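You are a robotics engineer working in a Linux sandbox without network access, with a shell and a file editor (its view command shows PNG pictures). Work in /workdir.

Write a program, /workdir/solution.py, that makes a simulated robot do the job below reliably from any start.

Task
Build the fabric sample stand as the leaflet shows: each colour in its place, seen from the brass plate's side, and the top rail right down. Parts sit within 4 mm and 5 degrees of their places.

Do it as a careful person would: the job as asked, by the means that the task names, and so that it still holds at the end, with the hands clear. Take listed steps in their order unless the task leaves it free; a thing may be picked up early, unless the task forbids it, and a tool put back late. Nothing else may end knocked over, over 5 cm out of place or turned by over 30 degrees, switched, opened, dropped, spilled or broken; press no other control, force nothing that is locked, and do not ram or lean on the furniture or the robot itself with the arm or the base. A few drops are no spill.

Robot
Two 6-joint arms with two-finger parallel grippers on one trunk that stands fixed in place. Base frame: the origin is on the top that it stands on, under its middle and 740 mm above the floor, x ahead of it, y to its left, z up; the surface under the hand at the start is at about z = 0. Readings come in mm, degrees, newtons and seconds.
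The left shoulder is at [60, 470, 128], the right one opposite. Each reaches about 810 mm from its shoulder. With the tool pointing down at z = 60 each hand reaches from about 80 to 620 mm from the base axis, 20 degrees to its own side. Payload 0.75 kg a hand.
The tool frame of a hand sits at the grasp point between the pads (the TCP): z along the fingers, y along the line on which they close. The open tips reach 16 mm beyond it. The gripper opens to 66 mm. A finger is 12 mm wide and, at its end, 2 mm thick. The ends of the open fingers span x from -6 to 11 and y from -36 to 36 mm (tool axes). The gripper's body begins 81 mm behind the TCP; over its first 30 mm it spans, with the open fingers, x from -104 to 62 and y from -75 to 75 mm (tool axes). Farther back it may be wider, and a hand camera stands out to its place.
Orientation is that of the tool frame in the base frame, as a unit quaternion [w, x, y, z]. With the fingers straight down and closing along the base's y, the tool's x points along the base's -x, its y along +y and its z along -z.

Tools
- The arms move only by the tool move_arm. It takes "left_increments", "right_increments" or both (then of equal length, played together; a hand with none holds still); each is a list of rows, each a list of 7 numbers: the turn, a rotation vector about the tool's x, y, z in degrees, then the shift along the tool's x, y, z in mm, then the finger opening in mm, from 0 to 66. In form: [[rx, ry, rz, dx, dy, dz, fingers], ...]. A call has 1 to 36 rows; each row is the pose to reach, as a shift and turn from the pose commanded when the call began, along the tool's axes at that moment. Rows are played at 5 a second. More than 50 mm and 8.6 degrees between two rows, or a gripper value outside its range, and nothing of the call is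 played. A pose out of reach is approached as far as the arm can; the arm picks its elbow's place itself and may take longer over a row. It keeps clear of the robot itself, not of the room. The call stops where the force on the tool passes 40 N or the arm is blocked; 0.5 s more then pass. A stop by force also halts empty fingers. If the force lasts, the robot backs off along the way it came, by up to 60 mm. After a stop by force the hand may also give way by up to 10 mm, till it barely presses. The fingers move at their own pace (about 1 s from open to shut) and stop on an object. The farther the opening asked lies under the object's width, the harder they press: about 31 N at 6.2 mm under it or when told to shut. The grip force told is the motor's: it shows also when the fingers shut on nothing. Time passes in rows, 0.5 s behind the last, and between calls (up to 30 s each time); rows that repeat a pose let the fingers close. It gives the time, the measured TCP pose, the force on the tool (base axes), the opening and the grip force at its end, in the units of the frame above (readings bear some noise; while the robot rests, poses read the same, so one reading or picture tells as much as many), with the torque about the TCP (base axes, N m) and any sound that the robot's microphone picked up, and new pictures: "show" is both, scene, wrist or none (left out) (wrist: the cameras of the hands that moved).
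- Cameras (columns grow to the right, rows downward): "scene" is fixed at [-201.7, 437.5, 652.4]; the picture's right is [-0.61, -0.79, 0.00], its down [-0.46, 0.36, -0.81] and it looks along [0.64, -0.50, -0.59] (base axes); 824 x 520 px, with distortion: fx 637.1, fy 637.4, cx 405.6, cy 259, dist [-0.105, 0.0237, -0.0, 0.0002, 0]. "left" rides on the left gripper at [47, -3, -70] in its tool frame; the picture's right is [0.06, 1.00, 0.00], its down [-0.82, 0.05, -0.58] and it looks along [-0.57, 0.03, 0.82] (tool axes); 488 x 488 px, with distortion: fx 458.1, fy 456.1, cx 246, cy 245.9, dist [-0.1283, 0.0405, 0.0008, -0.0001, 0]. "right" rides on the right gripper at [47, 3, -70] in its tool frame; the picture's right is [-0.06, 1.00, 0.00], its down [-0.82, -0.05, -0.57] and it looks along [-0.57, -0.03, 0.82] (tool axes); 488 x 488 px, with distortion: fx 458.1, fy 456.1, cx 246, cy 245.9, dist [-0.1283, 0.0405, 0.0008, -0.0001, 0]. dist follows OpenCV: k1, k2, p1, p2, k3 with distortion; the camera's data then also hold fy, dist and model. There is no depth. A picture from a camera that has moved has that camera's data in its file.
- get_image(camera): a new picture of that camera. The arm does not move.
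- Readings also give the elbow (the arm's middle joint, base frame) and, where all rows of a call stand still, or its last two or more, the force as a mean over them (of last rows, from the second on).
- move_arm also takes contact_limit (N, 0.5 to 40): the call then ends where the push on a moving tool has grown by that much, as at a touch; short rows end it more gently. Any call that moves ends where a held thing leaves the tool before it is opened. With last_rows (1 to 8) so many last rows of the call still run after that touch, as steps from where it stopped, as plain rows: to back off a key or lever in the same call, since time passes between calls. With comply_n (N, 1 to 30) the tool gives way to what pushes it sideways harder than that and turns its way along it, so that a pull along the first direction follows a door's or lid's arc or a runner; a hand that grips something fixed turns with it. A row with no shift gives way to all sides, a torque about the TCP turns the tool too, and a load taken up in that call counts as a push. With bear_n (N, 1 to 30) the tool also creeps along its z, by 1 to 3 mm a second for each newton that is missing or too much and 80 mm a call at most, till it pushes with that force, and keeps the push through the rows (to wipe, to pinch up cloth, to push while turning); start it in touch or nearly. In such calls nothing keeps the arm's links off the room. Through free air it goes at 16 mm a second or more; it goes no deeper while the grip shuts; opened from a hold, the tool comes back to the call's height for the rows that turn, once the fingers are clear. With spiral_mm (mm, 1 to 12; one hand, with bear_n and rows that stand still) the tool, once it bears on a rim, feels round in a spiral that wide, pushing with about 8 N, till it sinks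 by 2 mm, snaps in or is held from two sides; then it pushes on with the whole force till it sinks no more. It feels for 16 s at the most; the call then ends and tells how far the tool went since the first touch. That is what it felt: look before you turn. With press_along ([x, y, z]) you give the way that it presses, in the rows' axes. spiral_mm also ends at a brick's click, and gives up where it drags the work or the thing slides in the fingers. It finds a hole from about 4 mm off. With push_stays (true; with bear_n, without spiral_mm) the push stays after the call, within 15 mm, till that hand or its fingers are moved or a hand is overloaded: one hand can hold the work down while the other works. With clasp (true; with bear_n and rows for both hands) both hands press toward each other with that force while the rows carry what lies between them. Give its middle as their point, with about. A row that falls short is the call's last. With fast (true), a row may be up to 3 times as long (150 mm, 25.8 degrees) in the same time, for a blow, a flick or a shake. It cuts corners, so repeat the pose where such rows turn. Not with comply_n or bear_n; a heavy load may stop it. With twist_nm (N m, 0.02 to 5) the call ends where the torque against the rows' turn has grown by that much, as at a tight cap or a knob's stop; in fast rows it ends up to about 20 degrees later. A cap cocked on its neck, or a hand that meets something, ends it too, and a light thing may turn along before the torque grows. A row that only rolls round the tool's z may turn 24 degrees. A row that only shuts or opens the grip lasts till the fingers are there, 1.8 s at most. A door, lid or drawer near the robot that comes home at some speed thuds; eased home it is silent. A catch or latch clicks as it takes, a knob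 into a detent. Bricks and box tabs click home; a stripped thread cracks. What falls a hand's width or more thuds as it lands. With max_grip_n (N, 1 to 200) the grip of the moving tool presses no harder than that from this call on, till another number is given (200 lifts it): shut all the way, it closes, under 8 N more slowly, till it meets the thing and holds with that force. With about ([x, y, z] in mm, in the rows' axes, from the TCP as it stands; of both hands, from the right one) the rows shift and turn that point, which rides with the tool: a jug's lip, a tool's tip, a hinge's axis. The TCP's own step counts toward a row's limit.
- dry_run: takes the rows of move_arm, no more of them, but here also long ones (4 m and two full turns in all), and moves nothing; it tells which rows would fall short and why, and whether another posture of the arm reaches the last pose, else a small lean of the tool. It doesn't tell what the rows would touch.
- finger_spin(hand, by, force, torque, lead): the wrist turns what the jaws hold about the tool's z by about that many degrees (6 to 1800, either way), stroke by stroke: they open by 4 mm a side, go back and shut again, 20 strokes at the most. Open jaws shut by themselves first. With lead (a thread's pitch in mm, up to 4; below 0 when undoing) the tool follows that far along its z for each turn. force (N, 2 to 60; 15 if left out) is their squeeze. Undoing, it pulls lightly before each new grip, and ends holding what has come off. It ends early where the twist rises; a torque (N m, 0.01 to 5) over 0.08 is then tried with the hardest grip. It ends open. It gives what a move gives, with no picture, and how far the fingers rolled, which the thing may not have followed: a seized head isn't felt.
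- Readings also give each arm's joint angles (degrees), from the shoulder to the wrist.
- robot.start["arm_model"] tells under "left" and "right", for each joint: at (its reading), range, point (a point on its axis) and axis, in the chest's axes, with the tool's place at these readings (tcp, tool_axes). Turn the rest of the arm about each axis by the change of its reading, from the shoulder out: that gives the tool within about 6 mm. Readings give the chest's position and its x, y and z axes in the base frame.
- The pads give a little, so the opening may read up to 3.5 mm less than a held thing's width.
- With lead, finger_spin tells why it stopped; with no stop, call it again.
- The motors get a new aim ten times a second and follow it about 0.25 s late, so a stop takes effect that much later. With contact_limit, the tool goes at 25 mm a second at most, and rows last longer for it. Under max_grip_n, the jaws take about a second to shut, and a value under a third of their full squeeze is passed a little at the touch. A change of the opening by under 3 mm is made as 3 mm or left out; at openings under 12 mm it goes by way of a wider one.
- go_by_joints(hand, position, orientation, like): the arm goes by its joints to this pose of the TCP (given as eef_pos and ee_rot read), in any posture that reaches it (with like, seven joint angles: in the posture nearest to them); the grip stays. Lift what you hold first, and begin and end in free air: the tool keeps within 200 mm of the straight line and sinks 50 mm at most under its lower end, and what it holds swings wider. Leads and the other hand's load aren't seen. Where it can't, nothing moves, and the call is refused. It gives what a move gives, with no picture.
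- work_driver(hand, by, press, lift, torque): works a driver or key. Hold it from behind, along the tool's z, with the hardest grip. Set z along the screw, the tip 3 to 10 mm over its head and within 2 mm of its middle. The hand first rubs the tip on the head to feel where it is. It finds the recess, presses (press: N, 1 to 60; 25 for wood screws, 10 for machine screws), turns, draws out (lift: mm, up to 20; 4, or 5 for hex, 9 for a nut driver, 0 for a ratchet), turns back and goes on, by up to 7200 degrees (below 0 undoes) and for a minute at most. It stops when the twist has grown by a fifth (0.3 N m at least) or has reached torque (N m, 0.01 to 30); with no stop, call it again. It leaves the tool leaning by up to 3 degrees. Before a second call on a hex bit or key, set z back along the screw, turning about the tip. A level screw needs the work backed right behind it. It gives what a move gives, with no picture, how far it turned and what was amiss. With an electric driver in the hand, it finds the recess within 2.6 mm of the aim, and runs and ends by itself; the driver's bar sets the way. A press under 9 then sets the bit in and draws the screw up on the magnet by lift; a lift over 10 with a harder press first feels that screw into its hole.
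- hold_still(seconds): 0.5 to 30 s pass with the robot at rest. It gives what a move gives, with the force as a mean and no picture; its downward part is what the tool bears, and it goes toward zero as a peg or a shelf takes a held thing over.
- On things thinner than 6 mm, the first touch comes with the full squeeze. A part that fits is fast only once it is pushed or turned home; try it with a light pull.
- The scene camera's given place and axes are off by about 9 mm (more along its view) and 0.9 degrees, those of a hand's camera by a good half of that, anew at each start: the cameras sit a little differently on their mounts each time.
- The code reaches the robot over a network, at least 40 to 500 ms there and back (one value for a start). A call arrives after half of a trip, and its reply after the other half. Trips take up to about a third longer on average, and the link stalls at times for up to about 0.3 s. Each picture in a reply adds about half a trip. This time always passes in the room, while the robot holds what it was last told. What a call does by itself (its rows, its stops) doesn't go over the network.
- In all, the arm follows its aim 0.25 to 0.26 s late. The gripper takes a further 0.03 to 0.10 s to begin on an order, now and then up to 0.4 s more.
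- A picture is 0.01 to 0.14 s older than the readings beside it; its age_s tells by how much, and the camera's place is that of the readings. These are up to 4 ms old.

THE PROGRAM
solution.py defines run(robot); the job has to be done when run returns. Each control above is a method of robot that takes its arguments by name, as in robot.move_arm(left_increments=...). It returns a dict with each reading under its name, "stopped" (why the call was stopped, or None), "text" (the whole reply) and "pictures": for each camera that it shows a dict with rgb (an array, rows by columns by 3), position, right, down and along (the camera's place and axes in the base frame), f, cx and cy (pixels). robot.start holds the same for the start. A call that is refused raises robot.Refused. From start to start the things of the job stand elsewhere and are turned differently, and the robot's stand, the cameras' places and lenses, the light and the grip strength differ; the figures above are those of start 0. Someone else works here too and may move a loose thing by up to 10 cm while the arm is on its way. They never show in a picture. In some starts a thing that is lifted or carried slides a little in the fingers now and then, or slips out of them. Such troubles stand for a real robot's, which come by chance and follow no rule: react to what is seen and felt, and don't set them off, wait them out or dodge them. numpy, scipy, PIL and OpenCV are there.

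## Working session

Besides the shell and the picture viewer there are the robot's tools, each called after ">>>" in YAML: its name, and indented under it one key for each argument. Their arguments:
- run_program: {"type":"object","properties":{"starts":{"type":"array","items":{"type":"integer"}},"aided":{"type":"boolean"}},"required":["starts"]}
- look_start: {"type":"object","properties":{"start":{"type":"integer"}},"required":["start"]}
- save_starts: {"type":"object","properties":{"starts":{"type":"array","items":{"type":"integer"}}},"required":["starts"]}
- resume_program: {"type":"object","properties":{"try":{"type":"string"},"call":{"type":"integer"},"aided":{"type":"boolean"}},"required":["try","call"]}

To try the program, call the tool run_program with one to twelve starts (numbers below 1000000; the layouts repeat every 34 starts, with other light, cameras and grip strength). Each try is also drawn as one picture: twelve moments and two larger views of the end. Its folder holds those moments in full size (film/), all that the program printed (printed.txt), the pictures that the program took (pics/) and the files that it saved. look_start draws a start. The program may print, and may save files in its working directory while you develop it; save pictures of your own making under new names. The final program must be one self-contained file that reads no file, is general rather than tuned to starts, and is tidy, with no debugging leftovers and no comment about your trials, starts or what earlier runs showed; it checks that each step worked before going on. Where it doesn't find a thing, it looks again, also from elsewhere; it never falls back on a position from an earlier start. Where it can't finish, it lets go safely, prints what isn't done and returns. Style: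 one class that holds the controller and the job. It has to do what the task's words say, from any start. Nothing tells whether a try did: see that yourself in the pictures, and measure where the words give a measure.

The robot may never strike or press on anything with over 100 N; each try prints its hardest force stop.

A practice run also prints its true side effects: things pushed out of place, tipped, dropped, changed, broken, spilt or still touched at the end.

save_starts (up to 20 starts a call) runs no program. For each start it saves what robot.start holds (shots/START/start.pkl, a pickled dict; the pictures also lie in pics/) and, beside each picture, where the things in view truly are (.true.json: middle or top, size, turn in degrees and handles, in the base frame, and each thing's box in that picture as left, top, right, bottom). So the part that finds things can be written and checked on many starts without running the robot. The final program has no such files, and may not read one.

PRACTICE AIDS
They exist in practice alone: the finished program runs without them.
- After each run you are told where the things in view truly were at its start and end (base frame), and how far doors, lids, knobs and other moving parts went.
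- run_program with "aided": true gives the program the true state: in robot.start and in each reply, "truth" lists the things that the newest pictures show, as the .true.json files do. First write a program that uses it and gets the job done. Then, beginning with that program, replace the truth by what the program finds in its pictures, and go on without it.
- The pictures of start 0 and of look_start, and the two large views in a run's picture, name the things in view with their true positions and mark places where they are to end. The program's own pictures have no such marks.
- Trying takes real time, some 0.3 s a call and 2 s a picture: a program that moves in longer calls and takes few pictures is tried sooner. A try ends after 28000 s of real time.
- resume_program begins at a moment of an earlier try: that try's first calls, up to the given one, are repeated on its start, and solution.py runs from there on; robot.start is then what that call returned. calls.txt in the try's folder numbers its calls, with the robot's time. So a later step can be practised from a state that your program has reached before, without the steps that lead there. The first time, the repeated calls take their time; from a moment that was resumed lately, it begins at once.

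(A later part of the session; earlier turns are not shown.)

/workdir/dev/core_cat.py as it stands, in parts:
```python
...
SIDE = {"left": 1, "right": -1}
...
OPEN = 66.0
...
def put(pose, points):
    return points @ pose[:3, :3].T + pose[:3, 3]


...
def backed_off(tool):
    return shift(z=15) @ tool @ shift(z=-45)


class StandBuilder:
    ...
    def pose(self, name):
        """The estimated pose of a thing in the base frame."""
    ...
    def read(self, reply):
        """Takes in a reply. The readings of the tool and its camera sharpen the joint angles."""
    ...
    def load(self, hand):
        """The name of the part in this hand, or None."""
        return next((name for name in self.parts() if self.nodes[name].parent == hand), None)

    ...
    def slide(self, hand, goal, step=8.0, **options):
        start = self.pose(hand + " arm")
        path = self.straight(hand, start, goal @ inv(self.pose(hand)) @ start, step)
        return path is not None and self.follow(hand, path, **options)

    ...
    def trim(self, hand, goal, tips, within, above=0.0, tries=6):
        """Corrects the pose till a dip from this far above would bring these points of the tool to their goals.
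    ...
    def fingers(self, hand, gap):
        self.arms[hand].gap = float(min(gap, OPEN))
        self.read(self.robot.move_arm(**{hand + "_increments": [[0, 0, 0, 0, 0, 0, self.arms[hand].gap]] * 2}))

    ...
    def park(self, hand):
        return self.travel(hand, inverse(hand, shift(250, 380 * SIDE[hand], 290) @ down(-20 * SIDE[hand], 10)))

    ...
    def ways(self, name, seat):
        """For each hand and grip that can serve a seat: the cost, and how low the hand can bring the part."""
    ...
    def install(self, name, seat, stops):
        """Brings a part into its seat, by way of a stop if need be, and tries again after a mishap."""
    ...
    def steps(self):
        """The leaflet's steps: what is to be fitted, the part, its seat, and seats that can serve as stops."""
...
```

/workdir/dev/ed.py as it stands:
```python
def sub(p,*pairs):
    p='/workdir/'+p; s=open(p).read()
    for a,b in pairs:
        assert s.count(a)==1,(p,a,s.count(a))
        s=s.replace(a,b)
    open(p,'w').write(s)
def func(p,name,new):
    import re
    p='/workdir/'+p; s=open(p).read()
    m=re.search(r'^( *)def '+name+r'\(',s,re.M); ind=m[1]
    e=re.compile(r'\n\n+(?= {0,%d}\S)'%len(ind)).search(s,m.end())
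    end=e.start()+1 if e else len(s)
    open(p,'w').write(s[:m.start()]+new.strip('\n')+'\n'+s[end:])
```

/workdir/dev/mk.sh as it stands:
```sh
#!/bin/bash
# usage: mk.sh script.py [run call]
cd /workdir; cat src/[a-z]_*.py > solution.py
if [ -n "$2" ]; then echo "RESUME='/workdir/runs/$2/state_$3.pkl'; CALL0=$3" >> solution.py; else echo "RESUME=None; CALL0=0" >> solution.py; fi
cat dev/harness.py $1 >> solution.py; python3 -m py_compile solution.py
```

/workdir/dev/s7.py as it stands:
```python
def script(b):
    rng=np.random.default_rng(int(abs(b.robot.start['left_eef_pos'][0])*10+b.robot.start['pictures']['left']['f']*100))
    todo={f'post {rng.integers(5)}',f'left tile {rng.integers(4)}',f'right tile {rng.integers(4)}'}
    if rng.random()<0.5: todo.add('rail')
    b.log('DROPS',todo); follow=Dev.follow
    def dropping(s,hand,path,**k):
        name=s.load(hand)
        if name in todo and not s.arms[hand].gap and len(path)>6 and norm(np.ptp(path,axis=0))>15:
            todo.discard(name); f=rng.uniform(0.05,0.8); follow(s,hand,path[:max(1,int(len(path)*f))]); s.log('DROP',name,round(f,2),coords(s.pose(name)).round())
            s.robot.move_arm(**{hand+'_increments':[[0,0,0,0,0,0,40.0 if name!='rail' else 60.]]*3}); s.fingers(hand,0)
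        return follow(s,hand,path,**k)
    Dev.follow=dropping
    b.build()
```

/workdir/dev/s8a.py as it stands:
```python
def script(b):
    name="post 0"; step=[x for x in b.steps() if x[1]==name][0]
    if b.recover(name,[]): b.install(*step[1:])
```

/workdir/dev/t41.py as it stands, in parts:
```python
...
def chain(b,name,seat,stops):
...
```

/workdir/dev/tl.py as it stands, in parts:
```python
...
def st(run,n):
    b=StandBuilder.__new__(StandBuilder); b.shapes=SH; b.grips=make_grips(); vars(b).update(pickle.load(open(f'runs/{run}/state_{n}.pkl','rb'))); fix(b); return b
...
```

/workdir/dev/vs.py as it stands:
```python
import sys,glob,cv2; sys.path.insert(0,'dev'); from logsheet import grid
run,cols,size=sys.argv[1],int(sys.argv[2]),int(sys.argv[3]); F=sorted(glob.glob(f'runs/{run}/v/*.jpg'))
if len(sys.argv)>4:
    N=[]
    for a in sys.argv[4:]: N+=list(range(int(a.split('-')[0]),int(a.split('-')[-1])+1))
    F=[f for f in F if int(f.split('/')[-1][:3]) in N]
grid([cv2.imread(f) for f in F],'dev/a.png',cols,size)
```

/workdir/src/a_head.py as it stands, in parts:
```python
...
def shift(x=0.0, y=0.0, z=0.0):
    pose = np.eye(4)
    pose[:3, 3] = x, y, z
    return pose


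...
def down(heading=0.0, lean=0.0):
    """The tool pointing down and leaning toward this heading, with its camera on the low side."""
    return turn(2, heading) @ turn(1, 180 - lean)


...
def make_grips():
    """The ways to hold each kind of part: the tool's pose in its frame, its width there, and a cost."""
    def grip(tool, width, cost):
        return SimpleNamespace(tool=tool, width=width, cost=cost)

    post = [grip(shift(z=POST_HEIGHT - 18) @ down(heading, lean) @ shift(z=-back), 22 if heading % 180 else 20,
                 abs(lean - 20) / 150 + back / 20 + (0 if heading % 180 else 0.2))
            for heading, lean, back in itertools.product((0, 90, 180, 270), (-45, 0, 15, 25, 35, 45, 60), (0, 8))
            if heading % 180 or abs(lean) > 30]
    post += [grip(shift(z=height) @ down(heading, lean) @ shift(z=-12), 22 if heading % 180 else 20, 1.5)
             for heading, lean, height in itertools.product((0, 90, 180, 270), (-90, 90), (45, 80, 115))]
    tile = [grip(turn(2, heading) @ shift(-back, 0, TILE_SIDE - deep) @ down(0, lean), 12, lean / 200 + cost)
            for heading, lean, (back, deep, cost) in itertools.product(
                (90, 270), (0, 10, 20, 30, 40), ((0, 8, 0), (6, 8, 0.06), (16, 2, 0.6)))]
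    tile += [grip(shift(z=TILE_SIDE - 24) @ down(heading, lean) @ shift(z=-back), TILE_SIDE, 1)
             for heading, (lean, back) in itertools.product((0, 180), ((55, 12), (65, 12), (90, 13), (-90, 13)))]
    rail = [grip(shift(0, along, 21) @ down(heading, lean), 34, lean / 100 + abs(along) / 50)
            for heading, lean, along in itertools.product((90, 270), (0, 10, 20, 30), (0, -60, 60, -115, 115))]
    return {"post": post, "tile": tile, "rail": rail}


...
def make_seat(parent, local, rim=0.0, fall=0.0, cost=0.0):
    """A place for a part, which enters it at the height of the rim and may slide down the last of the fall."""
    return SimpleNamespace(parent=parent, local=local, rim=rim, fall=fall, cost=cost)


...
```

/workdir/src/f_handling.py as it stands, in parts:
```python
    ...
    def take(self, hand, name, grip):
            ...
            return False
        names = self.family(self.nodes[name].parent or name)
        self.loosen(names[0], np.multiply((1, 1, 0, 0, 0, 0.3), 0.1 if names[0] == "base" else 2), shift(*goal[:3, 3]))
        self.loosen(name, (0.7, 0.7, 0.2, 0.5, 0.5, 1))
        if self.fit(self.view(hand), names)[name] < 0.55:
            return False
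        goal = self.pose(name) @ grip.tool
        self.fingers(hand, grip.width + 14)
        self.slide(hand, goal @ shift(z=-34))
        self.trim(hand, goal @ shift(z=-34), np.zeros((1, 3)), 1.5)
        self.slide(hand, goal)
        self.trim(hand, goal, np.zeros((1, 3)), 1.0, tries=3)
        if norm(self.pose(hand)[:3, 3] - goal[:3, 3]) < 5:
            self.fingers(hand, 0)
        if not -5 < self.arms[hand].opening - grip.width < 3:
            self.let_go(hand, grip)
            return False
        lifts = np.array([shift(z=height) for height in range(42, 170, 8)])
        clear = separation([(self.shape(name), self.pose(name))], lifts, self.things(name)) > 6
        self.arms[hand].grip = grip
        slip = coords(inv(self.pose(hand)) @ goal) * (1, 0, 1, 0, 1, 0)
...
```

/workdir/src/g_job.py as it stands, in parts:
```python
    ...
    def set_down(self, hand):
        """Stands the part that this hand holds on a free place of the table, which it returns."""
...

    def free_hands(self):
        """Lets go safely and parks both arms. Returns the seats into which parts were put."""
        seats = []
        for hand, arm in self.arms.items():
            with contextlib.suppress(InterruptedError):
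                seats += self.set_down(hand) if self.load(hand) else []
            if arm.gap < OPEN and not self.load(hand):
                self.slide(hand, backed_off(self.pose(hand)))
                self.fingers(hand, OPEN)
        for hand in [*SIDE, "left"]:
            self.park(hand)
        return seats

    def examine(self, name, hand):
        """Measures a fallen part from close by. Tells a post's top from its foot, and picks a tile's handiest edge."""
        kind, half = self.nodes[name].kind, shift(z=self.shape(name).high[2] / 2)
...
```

```bash
cd /workdir && python3 - <<'EOF'
exec(open('dev/ed.py').read())
sub('src/a_head.py',('''    post += [grip(shift(z=height) @ down(heading, lean) @ shift(z=-12), 22 if heading % 180 else 20, 1.5)
             for heading, lean, height in itertools.product((0, 90, 180, 270), (-90, 90), (45, 80, 115))]''',
'''    post += [grip(shift(z=height) @ down(heading, lean) @ shift(z=-15), 22 if heading % 180 else 20,
                  1.2 + abs(height - 100) / 100)
             for heading, lean, height in itertools.product((0, 90, 180, 270), (-90, 90), (10, 45, 80, 115, 134))]'''))
EOF
cat > dev/t43.py <<'EOF'
exec(open('dev/t41.py').read().split('kind=sys')[0]); exec('def chain'+open('dev/t41.py').read().split('def chain')[1].split('for run,_')[0])
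b=st('033_start18',227); b.allowed=lambda *a:True; _,name,seat,stops=b.steps()[4]
print(b.ways(name,make_seat(None,b.pose(name),16))); t=time.time(); print(chain(b,name,seat,stops),time.time()-t)
EOF
python3 dev/t43.py
```

```text
{('left', 49): (np.float64(1.2979909471839535), np.int64(0)), ('left', 64): (np.float64(1.1026587798698577), np.int64(0))}
['l0->ly[190. -53.]', 'l90->seat'] 37.99625897407532
```

```bash
cd /workdir && cat > dev/s8b.py <<'EOF'
def script(b):
    name="post 0"; step=[x for x in b.steps() if x[1]==name][0]
    b.install(*step[1:])
EOF
dev/mk.sh dev/s8a.py 022_start18 192
```

```text
(no output)
```

>>> resume_program:
  try: "022_start18"
  call: 192
  aided: true

```text
start 18: the program ran to its end; ended at 940 s after 81 calls; force stops 0; side effects: none; picture: runs/034_start18/film.png
truly, at the start (base frame, mm): grooved post middle [471.0, 331.0, 81.0], turned -89.0 degrees; grooved post middle [473.0, 283.0, 81.0], turned -89.0 degrees; grooved post middle [474.0, 235.0, 81.0], turned -89.0 degrees; grooved post middle [475.0, 187.0, 81.0], turned -89.0 degrees; grooved post middle [476.0, 139.0, 81.0], turned -89.0 degrees; fabric tile middle [275.0, -366.0, 34.0], turned -83.0 degrees; fabric tile middle [260.0, 209.0, 34.0], turned -79.0 degrees; fabric tile middle [166.0, 190.0, 34.0], turned -79.0 degrees; fabric tile middle [370.0, -355.0, 34.0], turned -83.0 degrees; fabric tile middle [307.0, 219.0, 34.0], turned -79.0 degrees; fabric tile middle [323.0, -360.0, 34.0], turned -83.0 degrees; fabric tile middle [227.0, -371.0, 34.0], turned -83.0 degrees; fabric tile middle [213.0, 200.0, 34.0], turned -79.0 degrees; top rail middle [462.0, -194.0, 10.0], turned -79.0 degrees; tile holder middle [299.0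, -363.0, 10.0], turned -83.0 degrees; model vase middle [313.0, 522.0, 19.0], turned -90.0 degrees
truly, at the end (base frame, mm): grooved post middle [335.0, -186.0, 85.0], turned -90.0 degrees; grooved post middle [335.0, -118.0, 85.0], turned -90.0 degrees; grooved post middle [335.0, -50.0, 85.0], turned -90.0 degrees; grooved post middle [335.0, 18.0, 85.0], turned -90.0 degrees; grooved post middle [335.0, 86.0, 85.0], turned 90.0 degrees; fabric tile middle [260.0, 209.0, 34.0], turned -78.0 degrees; fabric tile middle [166.0, 190.0, 34.0], turned -78.0 degrees; fabric tile middle [370.0, -355.0, 34.0], turned -83.0 degrees; fabric tile middle [307.0, 219.0, 34.0], turned -78.0 degrees; fabric tile middle [323.0, -360.0, 34.0], turned -83.0 degrees; fabric tile middle [213.0, 200.0, 34.0], turned -78.0 degrees; top rail middle [462.0, -194.0, 10.0], turned -79.0 degrees; tile holder middle [237.0, 205.0, 10.0], turned -78.0 degrees; sample stand base middle [335.0, -50.0, 17.0], turned -90.0 degrees; post holder middle [473.0, 235.0, 14.0], turned -89.0 degrees; tile holder middle [299.0, -363.0, 10.0], turned -83.0 degrees
```

```bash
cd /workdir; sed -n '/EXAMINED/,$p' runs/034_start18/out.txt | cut -c1-220; python3 dev/vs.py 034_start18 4 480 12-30
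```

```text
[227 t767 c72] EXAMINED post 0 est [358.  141.4  11.5] [-120.8   12.8  121.2] true ([360.0, 138.0, 11.0], -102.0, 90)
[227 t767 c72] MARK examined
[227 t767 c72] RECOVERED post 0 True
[227 t767 c106] PLAN post 0 left lean 90 [ 0. -0.] to [190. -53.  11. -69.  69.  69.] fall 0.0
[229 t804 c106] fit 12 l {'post 0': 1.0} [-0.6 -0.5  0.8  0.  -0.1  0. ]
[231 t808 c106]   trim 0 [ 1.4 -1.   1.7] [-0.3 -0.2  0. ]
[232 t811 c106]   trim 0 [ 0.5 -0.2  1.5] [-0.  -0.5  0.1]
[234 t817 c106] TAKE post 0 True 18.9 [ 0.4  0.   0.1  0.  -0.3 -0. ]
[238 t836 c108] fit 13 r {'base': 0.98, 'post 1': 0.0, 'post 2': 0.7, 'post 3': 1.0, 'post 4': 0.0} [ 1.  -2.1 -0.3 -0.2 -0.1 -0.2]
[238 t836 c108] fit 13 r {'post 0': 1.0} [ 2.4  0.3  1.3 -0.   5.9  0.2]
[238 t836 c108]   watch True hd 35 rel [-22.4   1.   -1.4  -0.2   5.9   0.2] slip [ 2.2  0.1  1.3 -0.   5.9  0.2] est [188.8  18.2  25.9] [-73.7  73.7  66.6] true ([189.0, 15.0, 26.0], -179.0, 96)
[239 t839 c108]   slid [-4.2  0.3  0.6 -0.2  0.1 -0.1] [-4.5, 24.1, -1.1] 18.9
[240 t841 c108]   slid [-0.5  0.5 -0.2 -0.1  0.1 -0. ] [-1.0, 1.2, 11.4] 18.9
[244 t856 c110] fit 14 r {'post 0': 1.0} [ 0.3 -0.7 -2.7 -0.9  0.  -0. ]
[244 t856 c110] CONFIRM post 0 True None est [189.4  17.8  11. ] [-69.9  68.9  69.9] true ([190.0, 16.0, 11.0], -179.0, 90)
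[244 t856 c110] LEAVE post 0 True [ 0.  -0.6 -2.2 -0.9  0.  -0. ] est [189.4  17.8  11. ] [-69.9  68.9  69.9] true ([190.0, 16.0, 11.0], -179.0, 90)
[244 t856 c115] PLAN post 0 left lean 90 [ 0. -0.] to [334.  89.  12.  -0.  -0.   0.] fall 0.0
[246 t868 c115] fit 15 l {'post 0': 1.0} [-2.   0.4 -0.4  0.2 -0.5 -0.1]
[248 t872 c115]   trim 0 [-0.7 -0.6  1.8] [-0.4  0.1  0.2]
[249 t875 c115]   trim 0 [ 0.5 -0.8  0.5] [0.  0.1 0.1]
[251 t881 c115] TAKE post 0 True 18.9 [-0.3  0.   0.3 -0.   0.1 -0. ]
[254 t896 c117] fit 16 r {'base': 0.93, 'post 1': 0.94, 'post 2': 1.0, 'post 3': 0.0, 'post 4': 0.0} [ 0.8 -0.6 -0.3 -0.1 -0.2 -0.1]
[254 t896 c118] fit 16 r {'post 0': 1.0} [1.3 1.6 0.  0.4 0.4 0. ]
[254 t896 c118]   watch True hd 53 rel [-0.1  1.8 43.9  0.5  0.8 -0. ] slip [0.8 0.6 0.  0.3 0.4 0. ] est [334.7  90.5 128.9] [0.5 0.8 0. ] true ([335.0, 87.0, 128.0], 90.0, 1)
[255 t897 c118] fit 17 l {'post 0': 0.95} [-2.2  0.4 -0.2  0.1  0.5  0.1]
[256 t900 c118]   slid [-1.  -1.  28.2  0.2  0.2 -0.1] [1.8, -1.8, 4.8] 18.9
[261 t909 c118]   trim 5 [ 0.3 -1.4  6.   0.2 -1.4  5.8] [-0.8  0.2  0.2]
[262 t911 c118] fit 18 r {'base': 0.97, 'post 1': 0.95, 'post 2': 1.0, 'post 3': 0.0, 'post 4': 0.0} [-0.1  0.1 -0.   0.  -0.1 -0.1]
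[262 t911 c118] fit 18 r {'post 0': 0.99} [ 0.4  0.2 -0.1  0.  -0.1 -0. ]
[262 t911 c118]   watch True hd 53 rel [ 0.7 -1.1 26.9 -0.7  0.   0.2] slip [-1.   0.9 -0.2  0.4  0.7  0.1] est [334.2  89.2 111.9] [-0.8 -0.   0.2] true ([335.0, 85.0, 111.0], 90.0, 1)
[264 t916 c119] fit 19 r {'base': 0.98, 'post 1': 0.99, 'post 2': 1.0, 'post 3': 0.0, 'post 4': 0.0} [ 1.1 -0.2  0.  -0.  -0.2 -0.1]
[264 t916 c119] fit 19 r {'post 0': 0.98} [ 0.1  0.4 -0.1  0.  -0.1  0. ]
[264 t916 c119]   watch True hd 64 rel [ 0.9 -0.5 28.2 -0.8 -0.1  0.2] slip [-1.   0.9 -0.2  0.4  0.7  0.1] est [334.3  89.9 113.1] [-0.9 -0.2  0.2] true ([335.0, 86.0, 113.0], 90.0, 1)
[265 t919 c119]   trim 1 [ 0.7 -1.1  6.9  0.7 -1.1  6.5] [-1.3 -0.1  0.2]
[266 t920 c120] fit 20 r {'base': 0.96, 'post 1': 0.99, 'post 2': 0.98, 'post 3': 0.0, 'post 4': 0.0} [-0.  0.  0.  0. -0. -0.]
[266 t920 c120] fit 20 r {'post 0': 0.99} [ 0.   0.1  0.1  0.  -0.  -0. ]
[266 t920 c120]   watch True hd 64 rel [ 0.5 -1.1 27.6 -1.3 -0.1  0.2] slip [-1.   0.9 -0.2  0.4  0.7  0.1] est [334.1  89.9 112.5] [-1.4 -0.2  0.2] true ([335.0, 86.0, 112.0], 90.0, 1)
[266 t920 c120]   trim 0 [ 0.5 -1.   6.8  0.5 -1.   6.4] [-1.3 -0.1  0.2]
[267 t923 c120]   slid [ 0.2  1.4 15.2  0.2  0.1  0.1] dip 12.5 [-0.01  1.66  0.08 -0.05 -0.01  0.28] [-1.6, 3.5, 4.3]
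[268 t925 c120]   slid [0.3 1.7 8.6 0.6 0.1 0.1] dip 7.3 [-0.02  1.01 -0.05 -0.14  0.06  0.53] [-0.2, 3.8, 5.1]
[269 t928 c120]   slid [ 0.6  0.6  0.6  0.3 -0.3  0.3] [-1.3, 8.9, 8.1] 18.9
[273 t940 c121] fit 21 r {'base': 0.94, 'post 0': 1.0, 'post 1': 0.99, 'post 2': 0.98, 'post 3': 0.0, 'post 4': 0.0} [-0.6 -0.3 -0.1 -0.1 -0.   0. ]
[273 t940 c121] CONFIRM post 0 True base est [333.9  89.2  84.9] [-0.1  0.1  0.1] true ([335.0, 86.0, 85.0], 90.0, 0)
[273 t940 c121] LEAVE post 0 True [ 0.2 -0.1 -0.1 -0.   0.1  0.1] est [333.9  89.2  84.9] [-0.1  0.1  0.1] true ([335.0, 86.0, 85.0], 90.0, 0)
[273 t940 c121] INSTALL post 0 True
[273 t940 c121] MARK post 0
```

```bash
cd /workdir && sed -n '/PLAN rail/,$p' runs/027_start27/out.txt | grep -v -E "slid|trim" | cut -c1-170 | head -50; python3 - <<'EOF'
exec(open('dev/ed.py').read())
sub('src/f_handling.py',('''        self.slide(hand, goal @ shift(z=-34))
        self.trim(hand, goal @ shift(z=-34), np.zeros((1, 3)), 1.5)
        self.slide(hand, goal)
        self.trim(hand, goal, np.zeros((1, 3)), 1.0, tries=3)
''','''        for stage, within, tries in ((goal @ shift(z=-34), 1.5, 6), (goal, 1.0, 3)):
            if self.slide(hand, stage) is None or norm(self.pose(hand)[:3, 3] - stage[:3, 3]) > 12:
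                break
            self.trim(hand, stage, np.zeros((1, 3)), within, tries=tries)
'''.replace('''            if self.slide(hand, stage) is None or norm''','''            self.slide(hand, stage)
            if norm''')))
func('src/g_job.py','free_hands','''
    def free_hands(self):
        """Lets go safely and parks both arms. Returns the seats into which parts were put."""
        seats = []
        for hand, arm in self.arms.items():
            with contextlib.suppress(InterruptedError):
                seats += self.set_down(hand) if self.load(hand) else []
            if arm.gap < OPEN and not self.load(hand):
                self.slide(hand, backed_off(self.pose(hand)))
                self.fingers(hand, OPEN)
        for hand in [*SIDE, "left"]:
            with contextlib.suppress(InterruptedError):
                self.park(hand)
        return seats
''')
EOF
grep -n -A8 "self.fingers(hand, grip.width + 14)" src/f_handling.py
```

```text
[497 t1356 c186] PLAN rail right lean 10 [-0. -1.] to [339. -52. 148.   0.   0.  -0.] fall 0.0
[499 t1362 c187] fit 123 r {'rail': 0.0} [ 0. -0. -0. -0. -0. -0.]
[499 t1362 c187] TAKE rail False 66.0 [ -1.5   5.9 -58.3  -0.1   0.1   0.1]
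[499 t1362 c187] RECOVER rail
[499 t1362 c187] MARK mishap
[505 t1384 c197] spot 124 base 0.55 [338.7 -51.5  -0.   -0.    0.   -0.6]
[507 t1398 c208] spot 125 base 0.46 [339.4 -51.5  -0.2  -0.   -0.   -0.6]
[507 t1398 c208] SEARCH base right [339.4 -51.5  -0.2  -0.   -0.   -0.6]
[510 t1418 c219] spot 126 right rack 0.83 [ 244.7 -355.4   -0.1   -0.     0.   -15.3]
[510 t1418 c219] SEARCH right rack right [ 244.7 -355.4   -0.1   -0.     0.   -15.3]
[513 t1434 c228] spot 127 left rack 0.9 [336.6 205.6   0.    0.   -0.   -6.1]
[513 t1434 c228] SEARCH left rack left [336.6 205.6   0.    0.   -0.   -6.1]
[516 t1449 c236] spot 128 post rack 0.89 [502.  261.8   0.   -0.    0.  -11.7]
[518 t1459 c242] spot 129 post rack 0.76 [502.3 261.9   0.   -0.    0.  -11.9]
[518 t1459 c242] SEARCH post rack left [502.3 261.9   0.   -0.    0.  -11.9]
[521 t1475 c243] fit 130 r {'rail': 0.82} [12.1  0.3  5.1  0.  -0.5  4.4]
[523 t1483 c244] fit 131 r {'rail': 0.0} [ 0.  0. -0.  0. -0. -0.]
[526 t1494 c245] fit 132 r {'rail': 0.8} [-2.3  0.1 -2.2  0.   0.2 -0. ]
[526 t1494 c245] CONFIRM rail True None est [ 467.6 -240.4   10.2] [-0.  -0.   1.4] true ([426.0, -160.0, 10.0], -89.0, 0)
[526 t1494 c245] RECOVERED rail True
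[526 t1494 c245] PLAN rail right lean 20 [-0.  -0.9] to [339. -51. 148.  -0.  -0.  -1.] fall 0.0
[529 t1508 c246] fit 133 r {'rail': 0.0} [ 0.  0. -0. -0. -0.  0.]
[529 t1508 c246] TAKE rail False 66.0 [ -0.7  16.8 -56.9   0.3   0.2  -0.4]
[529 t1508 c246] RECOVER rail
[529 t1508 c246] MARK mishap
[535 t1525 c258] spot 134 base 0.56 [338.6 -51.4   0.   -0.    0.   -0.6]
[537 t1540 c268] spot 135 base 0.53 [338.8 -51.5  -0.1  -0.    0.   -0.6]
[537 t1540 c268] SEARCH base right [338.8 -51.5  -0.1  -0.    0.   -0.6]
[540 t1558 c278] spot 136 right rack 0.84 [ 244.3 -355.3   -0.1   -0.     0.   -15.3]
[540 t1558 c278] SEARCH right rack right [ 244.3 -355.3   -0.1   -0.     0.   -15.3]
[543 t1574 c285] spot 137 left rack 0.9 [336.5 205.7   0.   -0.   -0.   -6.1]
[543 t1574 c285] SEARCH left rack left [336.5 205.7   0.   -0.   -0.   -6.1]
[546 t1587 c291] spot 138 post rack 0.75 [502.1 261.8   0.   -0.    0.  -11.9]
[548 t1595 c297] spot 139 post rack 0.79 [502.2 261.6   0.   -0.    0.  -11.9]
[548 t1595 c297] SEARCH post rack left [502.2 261.6   0.   -0.    0.  -11.9]
[551 t1612 c299] fit 140 r {'rail': 0.53} [10.   0.1  3.4  0.  -0.3  1.2]
[553 t1620 c300] fit 141 r {'rail': 0.0} [ 0.  0.  0. -0. -0.  0.]
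[553 t1620 c300] CONFIRM rail False None est [ 467.7 -240.4   10.2] [-0.   0.  -1.7] true ([426.0, -160.0, 10.0], -89.0, 0)
[556 t1631 c303] fit 142 r {'base': 0.95, 'right tile 0': 0.88, 'right tile 1': 0.62, 'right tile 2': 0.75, 'right tile 3': 0.88, 'rail': 0.35, 'left tile 0': 0.75, 'left
[558 t1638 c304] fit 143 r {'base': 0.92, 'right tile 0': 0.75, 'right tile 1': 0.62, 'right tile 2': 0.75, 'right tile 3': 0.75, 'rail': 0.22, 'left tile 0': 0.75, 'left
[558 t1638 c304] CONFIRM rail False base est [338.9 -51.4 160.9] [ 0.2  0.3 -1.7] true ([426.0, -160.0, 10.0], -89.0, 0)
[561 t1645 c309] spot 144 rail 0.63 [ 427.9 -163.2   -0.1    0.     0.     0.4]
[563 t1653 c315] spot 145 rail 0.67 [ 428.3 -162.7   -0.1   -0.     0.     0.3]
[563 t1653 c315] SEARCH rail right [ 428.3 -162.7   -0.1   -0.     0.     0.3]
[563 t1653 c315] RECOVERED rail True
[563 t1653 c315] PLAN rail right lean 0 [-0. -1.] to [339. -51. 148.  -0.   0.  -1.] fall 0.0
[565 t1664 c316] fit 146 r {'rail': 0.97} [ 0.1  1.6 -1.2 -0.1  0.  -0.1]
[573 t1678 c316] TAKE rail True 33.5 [-0.  -0.8 -0.3 -0.2 -0.   0. ]
[576 t1691 c318] fit 147 l {'base': 1.0, 'right tile 0': 0.93, 'right tile 1': 0.25, 'right tile 2': 0.85, 'right tile 3': 0.38, 'left tile 0': 0.5, 'left tile 1': 1.0, '
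[576 t1691 c318] fit 147 l {'rail': 0.95} [ 1.5 -2.3  1.3  0.1  0.3 -0.2]
74:        self.fingers(hand, grip.width + 14)
75-        for stage, within, tries in ((goal @ shift(z=-34), 1.5, 6), (goal, 1.0, 3)):
76-            self.slide(hand, stage)
77-            if norm(self.pose(hand)[:3, 3] - stage[:3, 3]) > 12:
78-                break
79-            self.trim(hand, stage, np.zeros((1, 3)), within, tries=tries)
80-        if norm(self.pose(hand)[:3, 3] - goal[:3, 3]) < 5:
81-            self.fingers(hand, 0)
82-        if not -5 < self.arms[hand].opening - grip.width < 3:
```

```bash
cd /workdir && dev/mk.sh dev/s7.py
```

```text
(no output)
```

>>> run_program:
  starts: [36,37,63]
  aided: true

```text
start 36: the program ran to its end; ended at 1751 s after 543 calls; force stops 0; side effects: none; picture: runs/035_start36/film.png
truly, at the start (base frame, mm): grooved post middle [509.0, 309.0, 81.0], turned -79.0 degrees; grooved post middle [518.0, 262.0, 81.0], turned -79.0 degrees; grooved post middle [527.0, 214.0, 81.0], turned -79.0 degrees; grooved post middle [536.0, 167.0, 81.0], turned -79.0 degrees; grooved post middle [545.0, 120.0, 81.0], turned -79.0 degrees; fabric tile middle [282.0, -296.0, 34.0], turned -90.0 degrees; fabric tile middle [309.0, 240.0, 34.0], turned -66.0 degrees; fabric tile middle [221.0, 202.0, 34.0], turned -66.0 degrees; fabric tile middle [378.0, -295.0, 34.0], turned -90.0 degrees; fabric tile middle [353.0, 259.0, 34.0], turned -66.0 degrees; fabric tile middle [330.0, -295.0, 34.0], turned -90.0 degrees; fabric tile middle [234.0, -296.0, 34.0], turned -90.0 degrees; fabric tile middle [265.0, 221.0, 34.0], turned -66.0 degrees; top rail middle [453.0, -282.0, 10.0], turned -97.0 degrees; tile holder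 middle [306.0, -296.0, 10.0], turned -90.0 degrees; model vase middle [313.0, 522.0, 19.0], turned -90.0 degrees
truly, at the end (base frame, mm): grooved post middle [335.0, -186.0, 85.0], turned -90.0 degrees; grooved post middle [335.0, -118.0, 85.0], turned -90.0 degrees; grooved post middle [335.0, -50.0, 85.0], turned -90.0 degrees; grooved post middle [335.0, 18.0, 85.0], turned -90.0 degrees; grooved post middle [335.0, 86.0, 85.0], turned 90.0 degrees; fabric tile middle [335.0, 53.0, 62.0], turned -90.0 degrees; fabric tile middle [336.0, -16.0, 62.0], turned 90.0 degrees; fabric tile middle [336.0, -84.0, 62.0], turned -90.0 degrees; fabric tile middle [411.0, -235.0, 18.0], turned 138.0 degrees; fabric tile middle [352.0, 259.0, 34.0], turned -67.0 degrees; fabric tile middle [330.0, -296.0, 34.0], turned -90.0 degrees; fabric tile middle [234.0, -296.0, 34.0], turned -90.0 degrees; fabric tile middle [264.0, 221.0, 34.0], turned -67.0 degrees; top rail middle [459.0, -282.0, 10.0], turned -99.0 degrees; tile holder middle [306.0, -296.0, 10.0], turned -90.0 degrees; model vase middle [313.0, 522.0, 19.0], turned -90.0 degrees
the post slipped out of the fingers
the tile slipped out of the fingers
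the tile slipped out of the fingers
Not fitted: the black tile, the blue tile, the white tile, the green tile, the pink tile, the rail

start 37: the program ran to its end; ended at 699 s after 200 calls; force stops 0; side effects: none; picture: runs/035_start37/film.png
truly, at the start (base frame, mm): grooved post middle [477.0, 391.0, 81.0], turned -96.0 degrees; grooved post middle [472.0, 344.0, 81.0], turned -96.0 degrees; grooved post middle [468.0, 296.0, 81.0], turned -96.0 degrees; grooved post middle [463.0, 248.0, 81.0], turned -96.0 degrees; grooved post middle [458.0, 200.0, 81.0], turned -96.0 degrees; fabric tile middle [259.0, -265.0, 34.0], turned -123.0 degrees; fabric tile middle [284.0, 239.0, 34.0], turned -95.0 degrees; fabric tile middle [188.0, 248.0, 34.0], turned -95.0 degrees; fabric tile middle [340.0, -317.0, 34.0], turned -123.0 degrees; fabric tile middle [332.0, 235.0, 34.0], turned -95.0 degrees; fabric tile middle [299.0, -291.0, 34.0], turned -123.0 degrees; fabric tile middle [219.0, -239.0, 34.0], turned -123.0 degrees; fabric tile middle [236.0, 243.0, 34.0], turned -95.0 degrees; top rail middle [424.0, -185.0, 10.0], turned -93.0 degrees; tile holder middle [279.0, -278.0, 10.0], turned -123.0 degrees; post holder middle [468.0, 296.0, 14.0], turned -96.0 degrees
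truly, at the end (base frame, mm): grooved post middle [285.0, -136.0, 85.0], turned -90.0 degrees; grooved post middle [285.0, -68.0, 85.0], turned -90.0 degrees; grooved post middle [469.0, 221.0, 39.0], turned -97.0 degrees; grooved post middle [463.0, 248.0, 81.0], turned -96.0 degrees; grooved post middle [458.0, 200.0, 81.0], turned -95.0 degrees; fabric tile middle [259.0, -265.0, 34.0], turned -123.0 degrees; fabric tile middle [284.0, 239.0, 34.0], turned -95.0 degrees; fabric tile middle [188.0, 248.0, 34.0], turned -95.0 degrees; fabric tile middle [340.0, -317.0, 34.0], turned -123.0 degrees; fabric tile middle [332.0, 235.0, 34.0], turned -95.0 degrees; fabric tile middle [299.0, -291.0, 34.0], turned -123.0 degrees; fabric tile middle [219.0, -239.0, 34.0], turned -123.0 degrees; fabric tile middle [236.0, 243.0, 34.0], turned -95.0 degrees; top rail middle [424.0, -185.0, 10.0], turned -93.0 degrees; tile holder middle [279.0, -278.0, 10.0], turned -123.0 degrees; tile holder middle [260.0, 241.0, 10.0], turned -95.0 degrees
the post slipped out of the fingers
Not fitted: post 3, post 4, post 5, the yellow tile, the teal tile, the red tile, the black tile, the blue tile, the white tile, the green tile, the pink tile, the rail

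start 63: the program crashed; ended at 2002 s after 596 calls; force stops 0; side effects: none; picture: runs/035_start63/film.png
truly, at the start (base frame, mm): grooved post middle [460.0, 381.0, 81.0], turned -99.0 degrees; grooved post middle [453.0, 334.0, 81.0], turned -99.0 degrees; grooved post middle [445.0, 286.0, 81.0], turned -99.0 degrees; grooved post middle [438.0, 239.0, 81.0], turned -99.0 degrees; grooved post middle [430.0, 191.0, 81.0], turned -99.0 degrees; fabric tile middle [255.0, -265.0, 34.0], turned -76.0 degrees; fabric tile middle [283.0, 248.0, 34.0], turned -96.0 degrees; fabric tile middle [188.0, 258.0, 34.0], turned -96.0 degrees; fabric tile middle [348.0, -242.0, 34.0], turned -76.0 degrees; fabric tile middle [331.0, 243.0, 34.0], turned -96.0 degrees; fabric tile middle [302.0, -253.0, 34.0], turned -76.0 degrees; fabric tile middle [208.0, -276.0, 34.0], turned -76.0 degrees; fabric tile middle [236.0, 253.0, 34.0], turned -96.0 degrees; top rail middle [425.0, -239.0, 10.0], turned -87.0 degrees; tile holder middle [278.0, -259.0, 10.0], turned -76.0 degrees; model vase middle [263.0, 572.0, 19.0], turned -90.0 degrees
truly, at the end (base frame, mm): grooved post middle [285.0, -136.0, 85.0], turned -90.0 degrees; grooved post middle [285.0, -68.0, 85.0], turned 90.0 degrees; grooved post middle [285.0, 0.0, 85.0], turned -90.0 degrees; grooved post middle [285.0, 68.0, 85.0], turned -90.0 degrees; grooved post middle [285.0, 136.0, 85.0], turned -91.0 degrees; fabric tile middle [285.0, 103.0, 62.0], turned -91.0 degrees; fabric tile middle [284.0, 34.0, 62.0], turned -90.0 degrees; fabric tile middle [285.0, -34.0, 62.0], turned -90.0 degrees; fabric tile middle [345.0, -244.0, 34.0], turned -76.0 degrees; fabric tile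 middle [331.0, 243.0, 34.0], turned -96.0 degrees; fabric tile middle [298.0, -254.0, 34.0], turned -76.0 degrees; fabric tile middle [205.0, -277.0, 34.0], turned -76.0 degrees; fabric tile middle [236.0, 253.0, 34.0], turned -96.0 degrees; top rail middle [425.0, -239.0, 10.0], turned -87.0 degrees; tile holder middle [275.0, -260.0, 10.0], turned -76.0 degrees; sample stand leaflet middle [568.0, -86.0, 133.0], turned -88.0 degrees
the post slipped out of the fingers
the tile slipped out of the fingers
the tile slipped out of the fingers
Traceback (most recent call last):
  File "solution.py", line 1470, in run
    try: script(b)
         ~~~~~~^^^
  File "solution.py", line 1485, in script
    b.build()
    ~~~~~~~^^
  File "solution.py", line 1347, in build
    while steps and self.install(*steps[0][1:]):
                    ~~~~~~~~~~~~^^^^^^^^^^^^^^^
  File "solution.py", line 1427, in install
    r=super().install(name,*a); s.log('INSTALL',name,r); s.mark(name); return r
  File "solution.py", line 1325, in install
    if not self.recover(name, [origin] + [target] * taken):
           ~~~~~~~~~~~~^^^^^^^^^^^^^^^^^^^^^^^^^^^^^^^^^^^
  File "solution.py", line 1434, in recover
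    s.nr=getattr(s,'nr',0)+1; assert s.nr<7; s.st=None; s.log('RECOVER',name); s.mark('mishap'); r=super().recover(name,*a); s.log('RECOVERED',name,r); return r
                                     ^^^^^^
AssertionError
```

```bash
cd /workdir; for s in 36 37 63; do echo == $s; grep -E "DROP|RECOVER|SEARCH (post [0-9]|\w+ tile)|EXAM|STOP|NO |PLAN|TAKE|LEAVE|CONFIRM.*False|SEARCH.*None" runs/035_start$s/out.txt | sed -n '/DROP [plr]/,$p' | cut -c1-190; done
```

```text
== 36
[183 t512 c66] DROP post 0 0.76 [383.  85. 108.  -3.  -2.   2.]
[185 t516 c66] RECOVER post 0
[216 t636 c114] CONFIRM post 0 False post rack est [542.1 124.7  82.1] [-0.  -0.3 11. ] true ([468.0, 81.0, 10.0], 59.0, 90)
[222 t654 c114] CONFIRM post 0 False base est [333.3  89.2  85.7] [0.  0.1 0.2] true ([335.0, 18.0, 85.0], -90.0, 0)
[227 t686 c156] SEARCH post 0 left [395.6 103.7  10.   75.6  58.3  58.3]
[233 t727 c160] EXAMINED post 0 est [466.7  84.5  10. ] [75.9 58.7 57.8] true ([468.0, 81.0, 10.0], 59.0, 90)
[233 t727 c160] RECOVERED post 0 True
[233 t727 c206] PLAN post 0 left lean 90 [-0. -0.] to [190. -53.  10.   0. 127. 127.] fall 0.0
[242 t777 c206] TAKE post 0 True 21.0 [-0.  -2.  -0.8  0.6 -0.   0. ]
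[253 t814 c209] LEAVE post 0 True [-1.2  0.   0.8  0.  -0.  -0. ] est [191.3  20.8  10. ] [  0.  127.3 127.3] true ([193.0, 17.0, 10.0], 90.0, 90)
[253 t814 c211] PLAN post 0 left lean 45 [-0.  -0.7] to [333.  89.  12.  -0.  -0.   0.] fall 0.0
[264 t841 c212] TAKE post 0 True 21.0 [ 0.  -2.8  2.1 -0.5  0.   0. ]
[289 t897 c217] LEAVE post 0 True [-0.  -0.   0.3  0.1  0.1  0.5] est [333.5  89.2  85. ] [-0.   0.1  0.6] true ([335.0, 86.0, 85.0], 90.0, 0)
[289 t897 c219] PLAN right tile 1 right lean 40 [-0.  -0.8] to [333.  55.  34.  -0.   0.   0.] fall 76.0
[297 t920 c219] TAKE right tile 1 True 10.9 [-0.   0.7  1.4  0.2 -0.   0. ]
[317 t983 c226] LEAVE right tile 1 True [ 0.1  0.   0.7 -0.  -0.1  0.1] est [333.5  55.3  63. ] [-0.1 -0.1  0.2] true ([335.0, 51.0, 62.0], -90.0, 0)
[317 t983 c227] PLAN left tile 2 left lean 20 [0.  0.9] to [334. -13.  34.  -0.   0.   0.] fall 68.0
[324 t1003 c227] TAKE left tile 2 True 10.9 [ 0.   0.   0.1  0.1  0.  -0. ]
[326 t1014 c228] DROP left tile 2 0.57 [345. 110. 195.  -4.  -3.  11.]
[328 t1018 c228] RECOVER left tile 2
[359 t1134 c274] CONFIRM left tile 2 False left rack est [307.6 241.8  34.2] [ 0.   0.5 23.7] true ([265.0, 221.0, 34.0], -66.0, 0)
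[364 t1151 c274] CONFIRM left tile 2 False base est [333.4 -12.9  61.1] [ 0.2 -0.  -0.1] true ([335.0, 51.0, 62.0], -90.0, 0)
[367 t1162 c279] SEARCH left tile 2 left [310.3 162.4  -0.    0.   -0.   39.4]
[367 t1162 c279] RECOVERED left tile 2 True
[367 t1162 c280] PLAN left tile 2 left lean 20 [0.  0.9] to [333. -13.  34.  -0.  -0.   0.] fall 76.0
[375 t1184 c281] TAKE left tile 2 True 10.9 [ 0.   3.  -0.   0.9 -0.  -0. ]
[400 t1251 c289] LEAVE left tile 2 True [ 0.2  0.   1.  -0.  -0.1  0.1] est [333.6 -12.9  63.4] [-0.1 -0.1  0.3] true ([336.0, -16.0, 62.0], 90.0, 180)
[400 t1251 c292] PLAN left tile 0 left lean 30 [0.  0.9] to [334. -81.  34.  -0.   0.   0.] fall 80.0
[407 t1273 c292] TAKE left tile 0 True 11.0 [ 0.   1.8 -0.6  0.3 -0.  -0. ]
[438 t1359 c298] LEAVE left tile 0 True [ 0.1 -0.   1.1 -0.1 -0.1  0.1] est [333.7 -80.9  63.6] [-0.1 -0.1  0.3] true ([336.0, -84.0, 62.0], -90.0, 0)
[438 t1359 c301] PLAN right tile 3 right lean 0 [-0. -1.] to [ 334. -149.   34.   -0.    0.    0.] fall 44.0
[446 t1384 c301] TAKE right tile 3 True 10.9 [-0.   1.   1.2 -0.   0.   0. ]
[448 t1396 c302] DROP right tile 3 0.75 [ 345. -195.  198.    2.   -3.   -0.]
[450 t1399 c302] RECOVER right tile 3
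[479 t1508 c343] CONFIRM right tile 3 False right rack est [ 378.4 -291.9   33.3] [-0.1 -0.1  0.2] true ([330.0, -296.0, 34.0], -90.0, 0)
[484 t1524 c344] CONFIRM right tile 3 False base est [ 333.8 -148.8   60.4] [-0.1 -0.2  0.2] true ([336.0, -84.0, 62.0], -90.0, 0)
[491 t1544 c359] SEARCH right tile 3 right [ 400.  -243.2    0.    -0.     0.    41.9]
[491 t1544 c359] RECOVERED right tile 3 True
[491 t1544 c361] PLAN right tile 3 right lean 0 [0. 1.] to [ 334. -149.   34.   -0.   -0.    0.] fall 44.0
[499 t1570 c362] TAKE right tile 3 False 24.0 [ -1.5  -0.2 -59.2   0.1   0.3   0.1]
[499 t1570 c362] RECOVER right tile 3
[534 t1714 c435] SEARCH right tile 3 right [ 322.8 -308.9   26.1   -0.4   90.     0.4]
[540 t1741 c441] EXAMINED right tile 3 est [ 352.  -302.4   24.1] [-0.2 92.2  1. ] true ([330.0, -296.0, 34.0], -90.0, 0)
[540 t1741 c441] RECOVERED right tile 3 True
[540 t1741 c442] NO PLAN right tile 3
== 37
[144 t426 c68] DROP post 2 0.48 [433. 219. 222.  -5. -14.  -1.]
[146 t430 c68] RECOVER post 2
[179 t563 c120] CONFIRM post 2 False post rack est [475.9 294.   78.3] [ 0.2  0.2 -6.2] true ([463.0, 248.0, 81.0], -96.0, 0)
[184 t583 c121] CONFIRM post 2 False base est [291.3  -0.6  84.9] [-0.2  0.2 -0.6] true ([285.0, -68.0, 85.0], -90.0, 0)
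[191 t637 c177] SEARCH post 2 left [521.1 220.6  11.  -68.3  69.9  68.3]
[197 t686 c185] EXAMINED post 2 est [519.1 290.6  10.8] [ 72.4  63.6 -67.2] true ([469.0, 221.0, 39.0], -97.0, 90)
[197 t686 c185] RECOVERED post 2 True
[197 t686 c188] NO PLAN post 2
== 63
[100 t323 c62] DROP post 3 0.36 [424. 254. 196.   2. -13. -14.]
[102 t327 c62] RECOVER post 3
[135 t459 c116] CONFIRM post 3 False post rack est [449.  334.   78.5] [-0.4 -0.3 -9.3] true ([445.0, 286.0, 81.0], -99.0, 0)
[140 t479 c116] CONFIRM post 3 False base est [278.5 -69.7  83.5] [ 0.6 -0.5 -0.4] true ([285.0, -136.0, 85.0], -90.0, 0)
[145 t511 c155] SEARCH post 3 left [393.1 298.5  10.   46.6 -96.5 -96.5]
[151 t552 c158] EXAMINED post 3 est [337.3 342.6   9.8] [ 46.4 -96.1 -96.6] true ([339.0, 344.0, 10.0], 142.0, 90)
[151 t552 c158] RECOVERED post 3 True
[151 t552 c161] PLAN post 3 left lean 45 [-0.  -0.7] to [279. -69.  12.  -0.  -0.  -0.] fall 0.0
[156 t566 c161] TAKE post 3 False 32.9 [  1.4 -89.3 -65.5   0.8  -0.4   0.4]
[156 t566 c161] RECOVER post 3
[184 t674 c226] SEARCH post 3 left [393.7 298.3   9.9  46.7 -96.4 -96.4]
[190 t711 c229] EXAMINED post 3 est [337.1 342.7   9.8] [ 46.5 -96.  -96.6] true ([339.0, 344.0, 10.0], 142.0, 90)
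[190 t711 c229] RECOVERED post 3 True
[190 t711 c231] PLAN post 3 left lean 60 [0.  0.5] to [279. -69.  12.  -0.  -0.  -0.] fall 0.0
[195 t727 c231] STOPPED left None ["left hand out of reach, approached as far as the arm can: row 3 (row 3: the arm would meet the robot's body; short by 3.0 mm and 0.0 degrees)"] [-1.3, 2.7
[203 t737 c231] STOPPED left None ["left hand out of reach, approached as far as the arm can: row 2 (row 2: the arm would meet the robot's body; short by 10.0 mm and 0.0 degrees)"] [-4.4, -1
[205 t741 c231] TAKE post 3 False 32.9 [  0.5 -90.3 -38.8  -0.2   0.2   0.2]
[205 t741 c231] RECOVER post 3
[237 t880 c328] SEARCH post 3 left [393.2 298.7  10.   46.7 -96.4 -96.4]
[243 t921 c330] EXAMINED post 3 est [336.9 342.4   9.9] [ 46.4 -96.1 -96.5] true ([339.0, 344.0, 10.0], 142.0, 90)
[243 t921 c330] RECOVERED post 3 True
[243 t921 c334] PLAN post 3 left lean 45 [-0.  -0.7] to [279. -69.  12.  -0.  -0.  -0.] fall 0.0
[248 t936 c334] TAKE post 3 False 32.9 [  3.6 -91.9 -64.9   0.3  -0.4   0.5]
[248 t936 c334] RECOVER post 3
[278 t1047 c398] SEARCH post 3 left [393.2 298.3  10.   46.7 -96.4 -96.4]
[284 t1083 c401] EXAMINED post 3 est [336.8 342.5   9.8] [ 46.4 -96.  -96.6] true ([339.0, 344.0, 10.0], 142.0, 90)
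[284 t1083 c401] RECOVERED post 3 True
[284 t1083 c403] PLAN post 3 left lean 60 [0.  0.5] to [279. -69.  12.  -0.  -0.  -0.] fall 0.0
[289 t1098 c403] STOPPED left None ["left hand out of reach, approached as far as the arm can: row 3 (row 3: the arm would meet the robot's body; short by 3.0 mm and 0.0 degrees)"] [-1.3, 2.
[294 t1105 c403] STOPPED left None ["left hand out of reach, approached as far as the arm can: row 2 (row 2: the arm would meet the robot's body; short by 9.0 mm and 0.0 degrees)"] [-2.6, 1.
[296 t1109 c403] TAKE post 3 False 32.9 [  3.7 -86.9 -38.2  -0.1  -0.7   0.3]
[296 t1109 c403] RECOVER post 3
[324 t1210 c461] SEARCH post 3 left [393.2 298.3   9.9  46.7 -96.4 -96.4]
[330 t1246 c464] EXAMINED post 3 est [336.5 342.5  10. ] [ 46.4 -96.  -96.6] true ([339.0, 344.0, 10.0], 142.0, 90)
[330 t1246 c464] RECOVERED post 3 True
[330 t1246 c467] PLAN post 3 left lean 90 [-0. -0.] to [279. -69.  12.  -0.  -0.  -0.] fall 0.0
[338 t1271 c467] TAKE post 3 True 20.8 [0.  0.7 0.  0.2 0.  0. ]
[359 t1332 c470] LEAVE post 3 True [ 0.1 -0.1  0.7  0.2  0.2  0.4] est [279.6 -68.9  85.7] [0.3 0.3 0.1] true ([285.0, -68.0, 85.0], 90.0, 0)
[359 t1332 c473] PLAN post 2 left lean 15 [0. 1.] to [279.  -0.  12.   0.   0.  -0.] fall 0.0
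[367 t1355 c473] TAKE post 2 True 21.1 [ 0.   1.1  0.1  0.2 -0.  -0. ]
[386 t1411 c479] LEAVE post 2 True [ 0.2 -0.3  0.7  0.1  0.1 -0. ] est [279.7  -0.9  85.7] [ 0.2  0.1 -0.3] true ([285.0, 0.0, 85.0], -90.0, 0)
[386 t1411 c483] PLAN post 1 left lean 15 [0. 1.] to [280.  68.  12.   0.   0.  -0.] fall 0.0
[393 t1432 c483] TAKE post 1 True 21.1 [-0.   1.5  0.8  0.2  0.  -0. ]
[411 t1478 c489] LEAVE post 1 True [ 0.1 -0.1  0.6  0.   0.2  0.2] est [280.   67.4  85.6] [0.1 0.2 0. ] true ([285.0, 68.0, 85.0], -90.0, 0)
[411 t1478 c492] PLAN post 0 left lean 15 [0. 1.] to [280. 136.  12.   0.   0.  -0.] fall 0.0
[418 t1498 c493] TAKE post 0 True 20.8 [-0.   0.7  0.1  0.1  0.   0. ]
[436 t1542 c498] LEAVE post 0 True [ 0.2 -0.1  0.2  0.   0.2  0.1] est [280.5 135.3  85.2] [0.1 0.2 0. ] true ([285.0, 136.0, 85.0], -90.0, 0)
[436 t1542 c501] PLAN right tile 1 right lean 40 [-0.  -0.8] to [280. 102.  34.   0.   0.  -0.] fall 76.0
[444 t1567 c502] TAKE right tile 1 True 10.8 [ 0.  -0.2  1.5  0.3  0.   0. ]
[471 t1642 c509] LEAVE right tile 1 True [ 0.   0.   0.3  0.1  0.  -0.2] est [280.2 101.6  62.7] [ 0.2  0.1 -0.3] true ([285.0, 102.0, 62.0], -91.0, 0)
[471 t1642 c512] PLAN left tile 2 left lean 10 [0. 1.] to [280.  34.  34.   0.   0.  -0.] fall 60.0
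[478 t1666 c512] TAKE left tile 2 True 11.1 [-0.   0.4  0.9  0.2 -0.   0. ]
[497 t1728 c521] LEAVE left tile 2 True [ 0.  -0.1 -0.2  0.1  0.1 -0.1] est [280.3  33.5  62.2] [ 0.2  0.2 -0.2] true ([284.0, 34.0, 62.0], -90.0, 0)
[497 t1728 c523] PLAN left tile 0 left lean 30 [0.  0.9] to [280. -34.  34.   0.   0.  -0.] fall 72.0
[504 t1749 c523] DROP left tile 0 0.71 [183. 259.  38.   0.   0.  -6.]
[506 t1753 c524] RECOVER left tile 0
[539 t1871 c565] RECOVERED left tile 0 True
[539 t1871 c568] PLAN left tile 0 left lean 20 [0.  0.9] to [280. -35.  34.  -0.  -0.  -0.] fall 68.0
[546 t1890 c568] TAKE left tile 0 True 11.1 [ 0.  -0.  -0.3 -0.  -0.  -0. ]
[577 t1966 c576] LEAVE left tile 0 True [ 0.1 -0.   0.5  0.  -0.1 -0. ] est [279.9 -34.7  62.9] [ 0.  -0.  -0.1] true ([285.0, -34.0, 62.0], -90.0, 0)
[577 t1966 c579] PLAN right tile 3 right lean 0 [-0. -1.] to [ 280. -103.   34.    0.    0.   -0.] fall 60.0
[585 t1991 c580] TAKE right tile 3 True 11.1 [ 0.  -0.   1.4 -0.2  0.  -0. ]
[587 t1999 c580] DROP right tile 3 0.05 [ 343. -243.   59.    0.   -1.   13.]
    s.nr=getattr(s,'nr',0)+1; assert s.nr<7; s.st=None; s.log('RECOVER',name); s.mark('mishap'); r=super().recover(name,*a); s.log('RECOVERED',name,r); return r
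```

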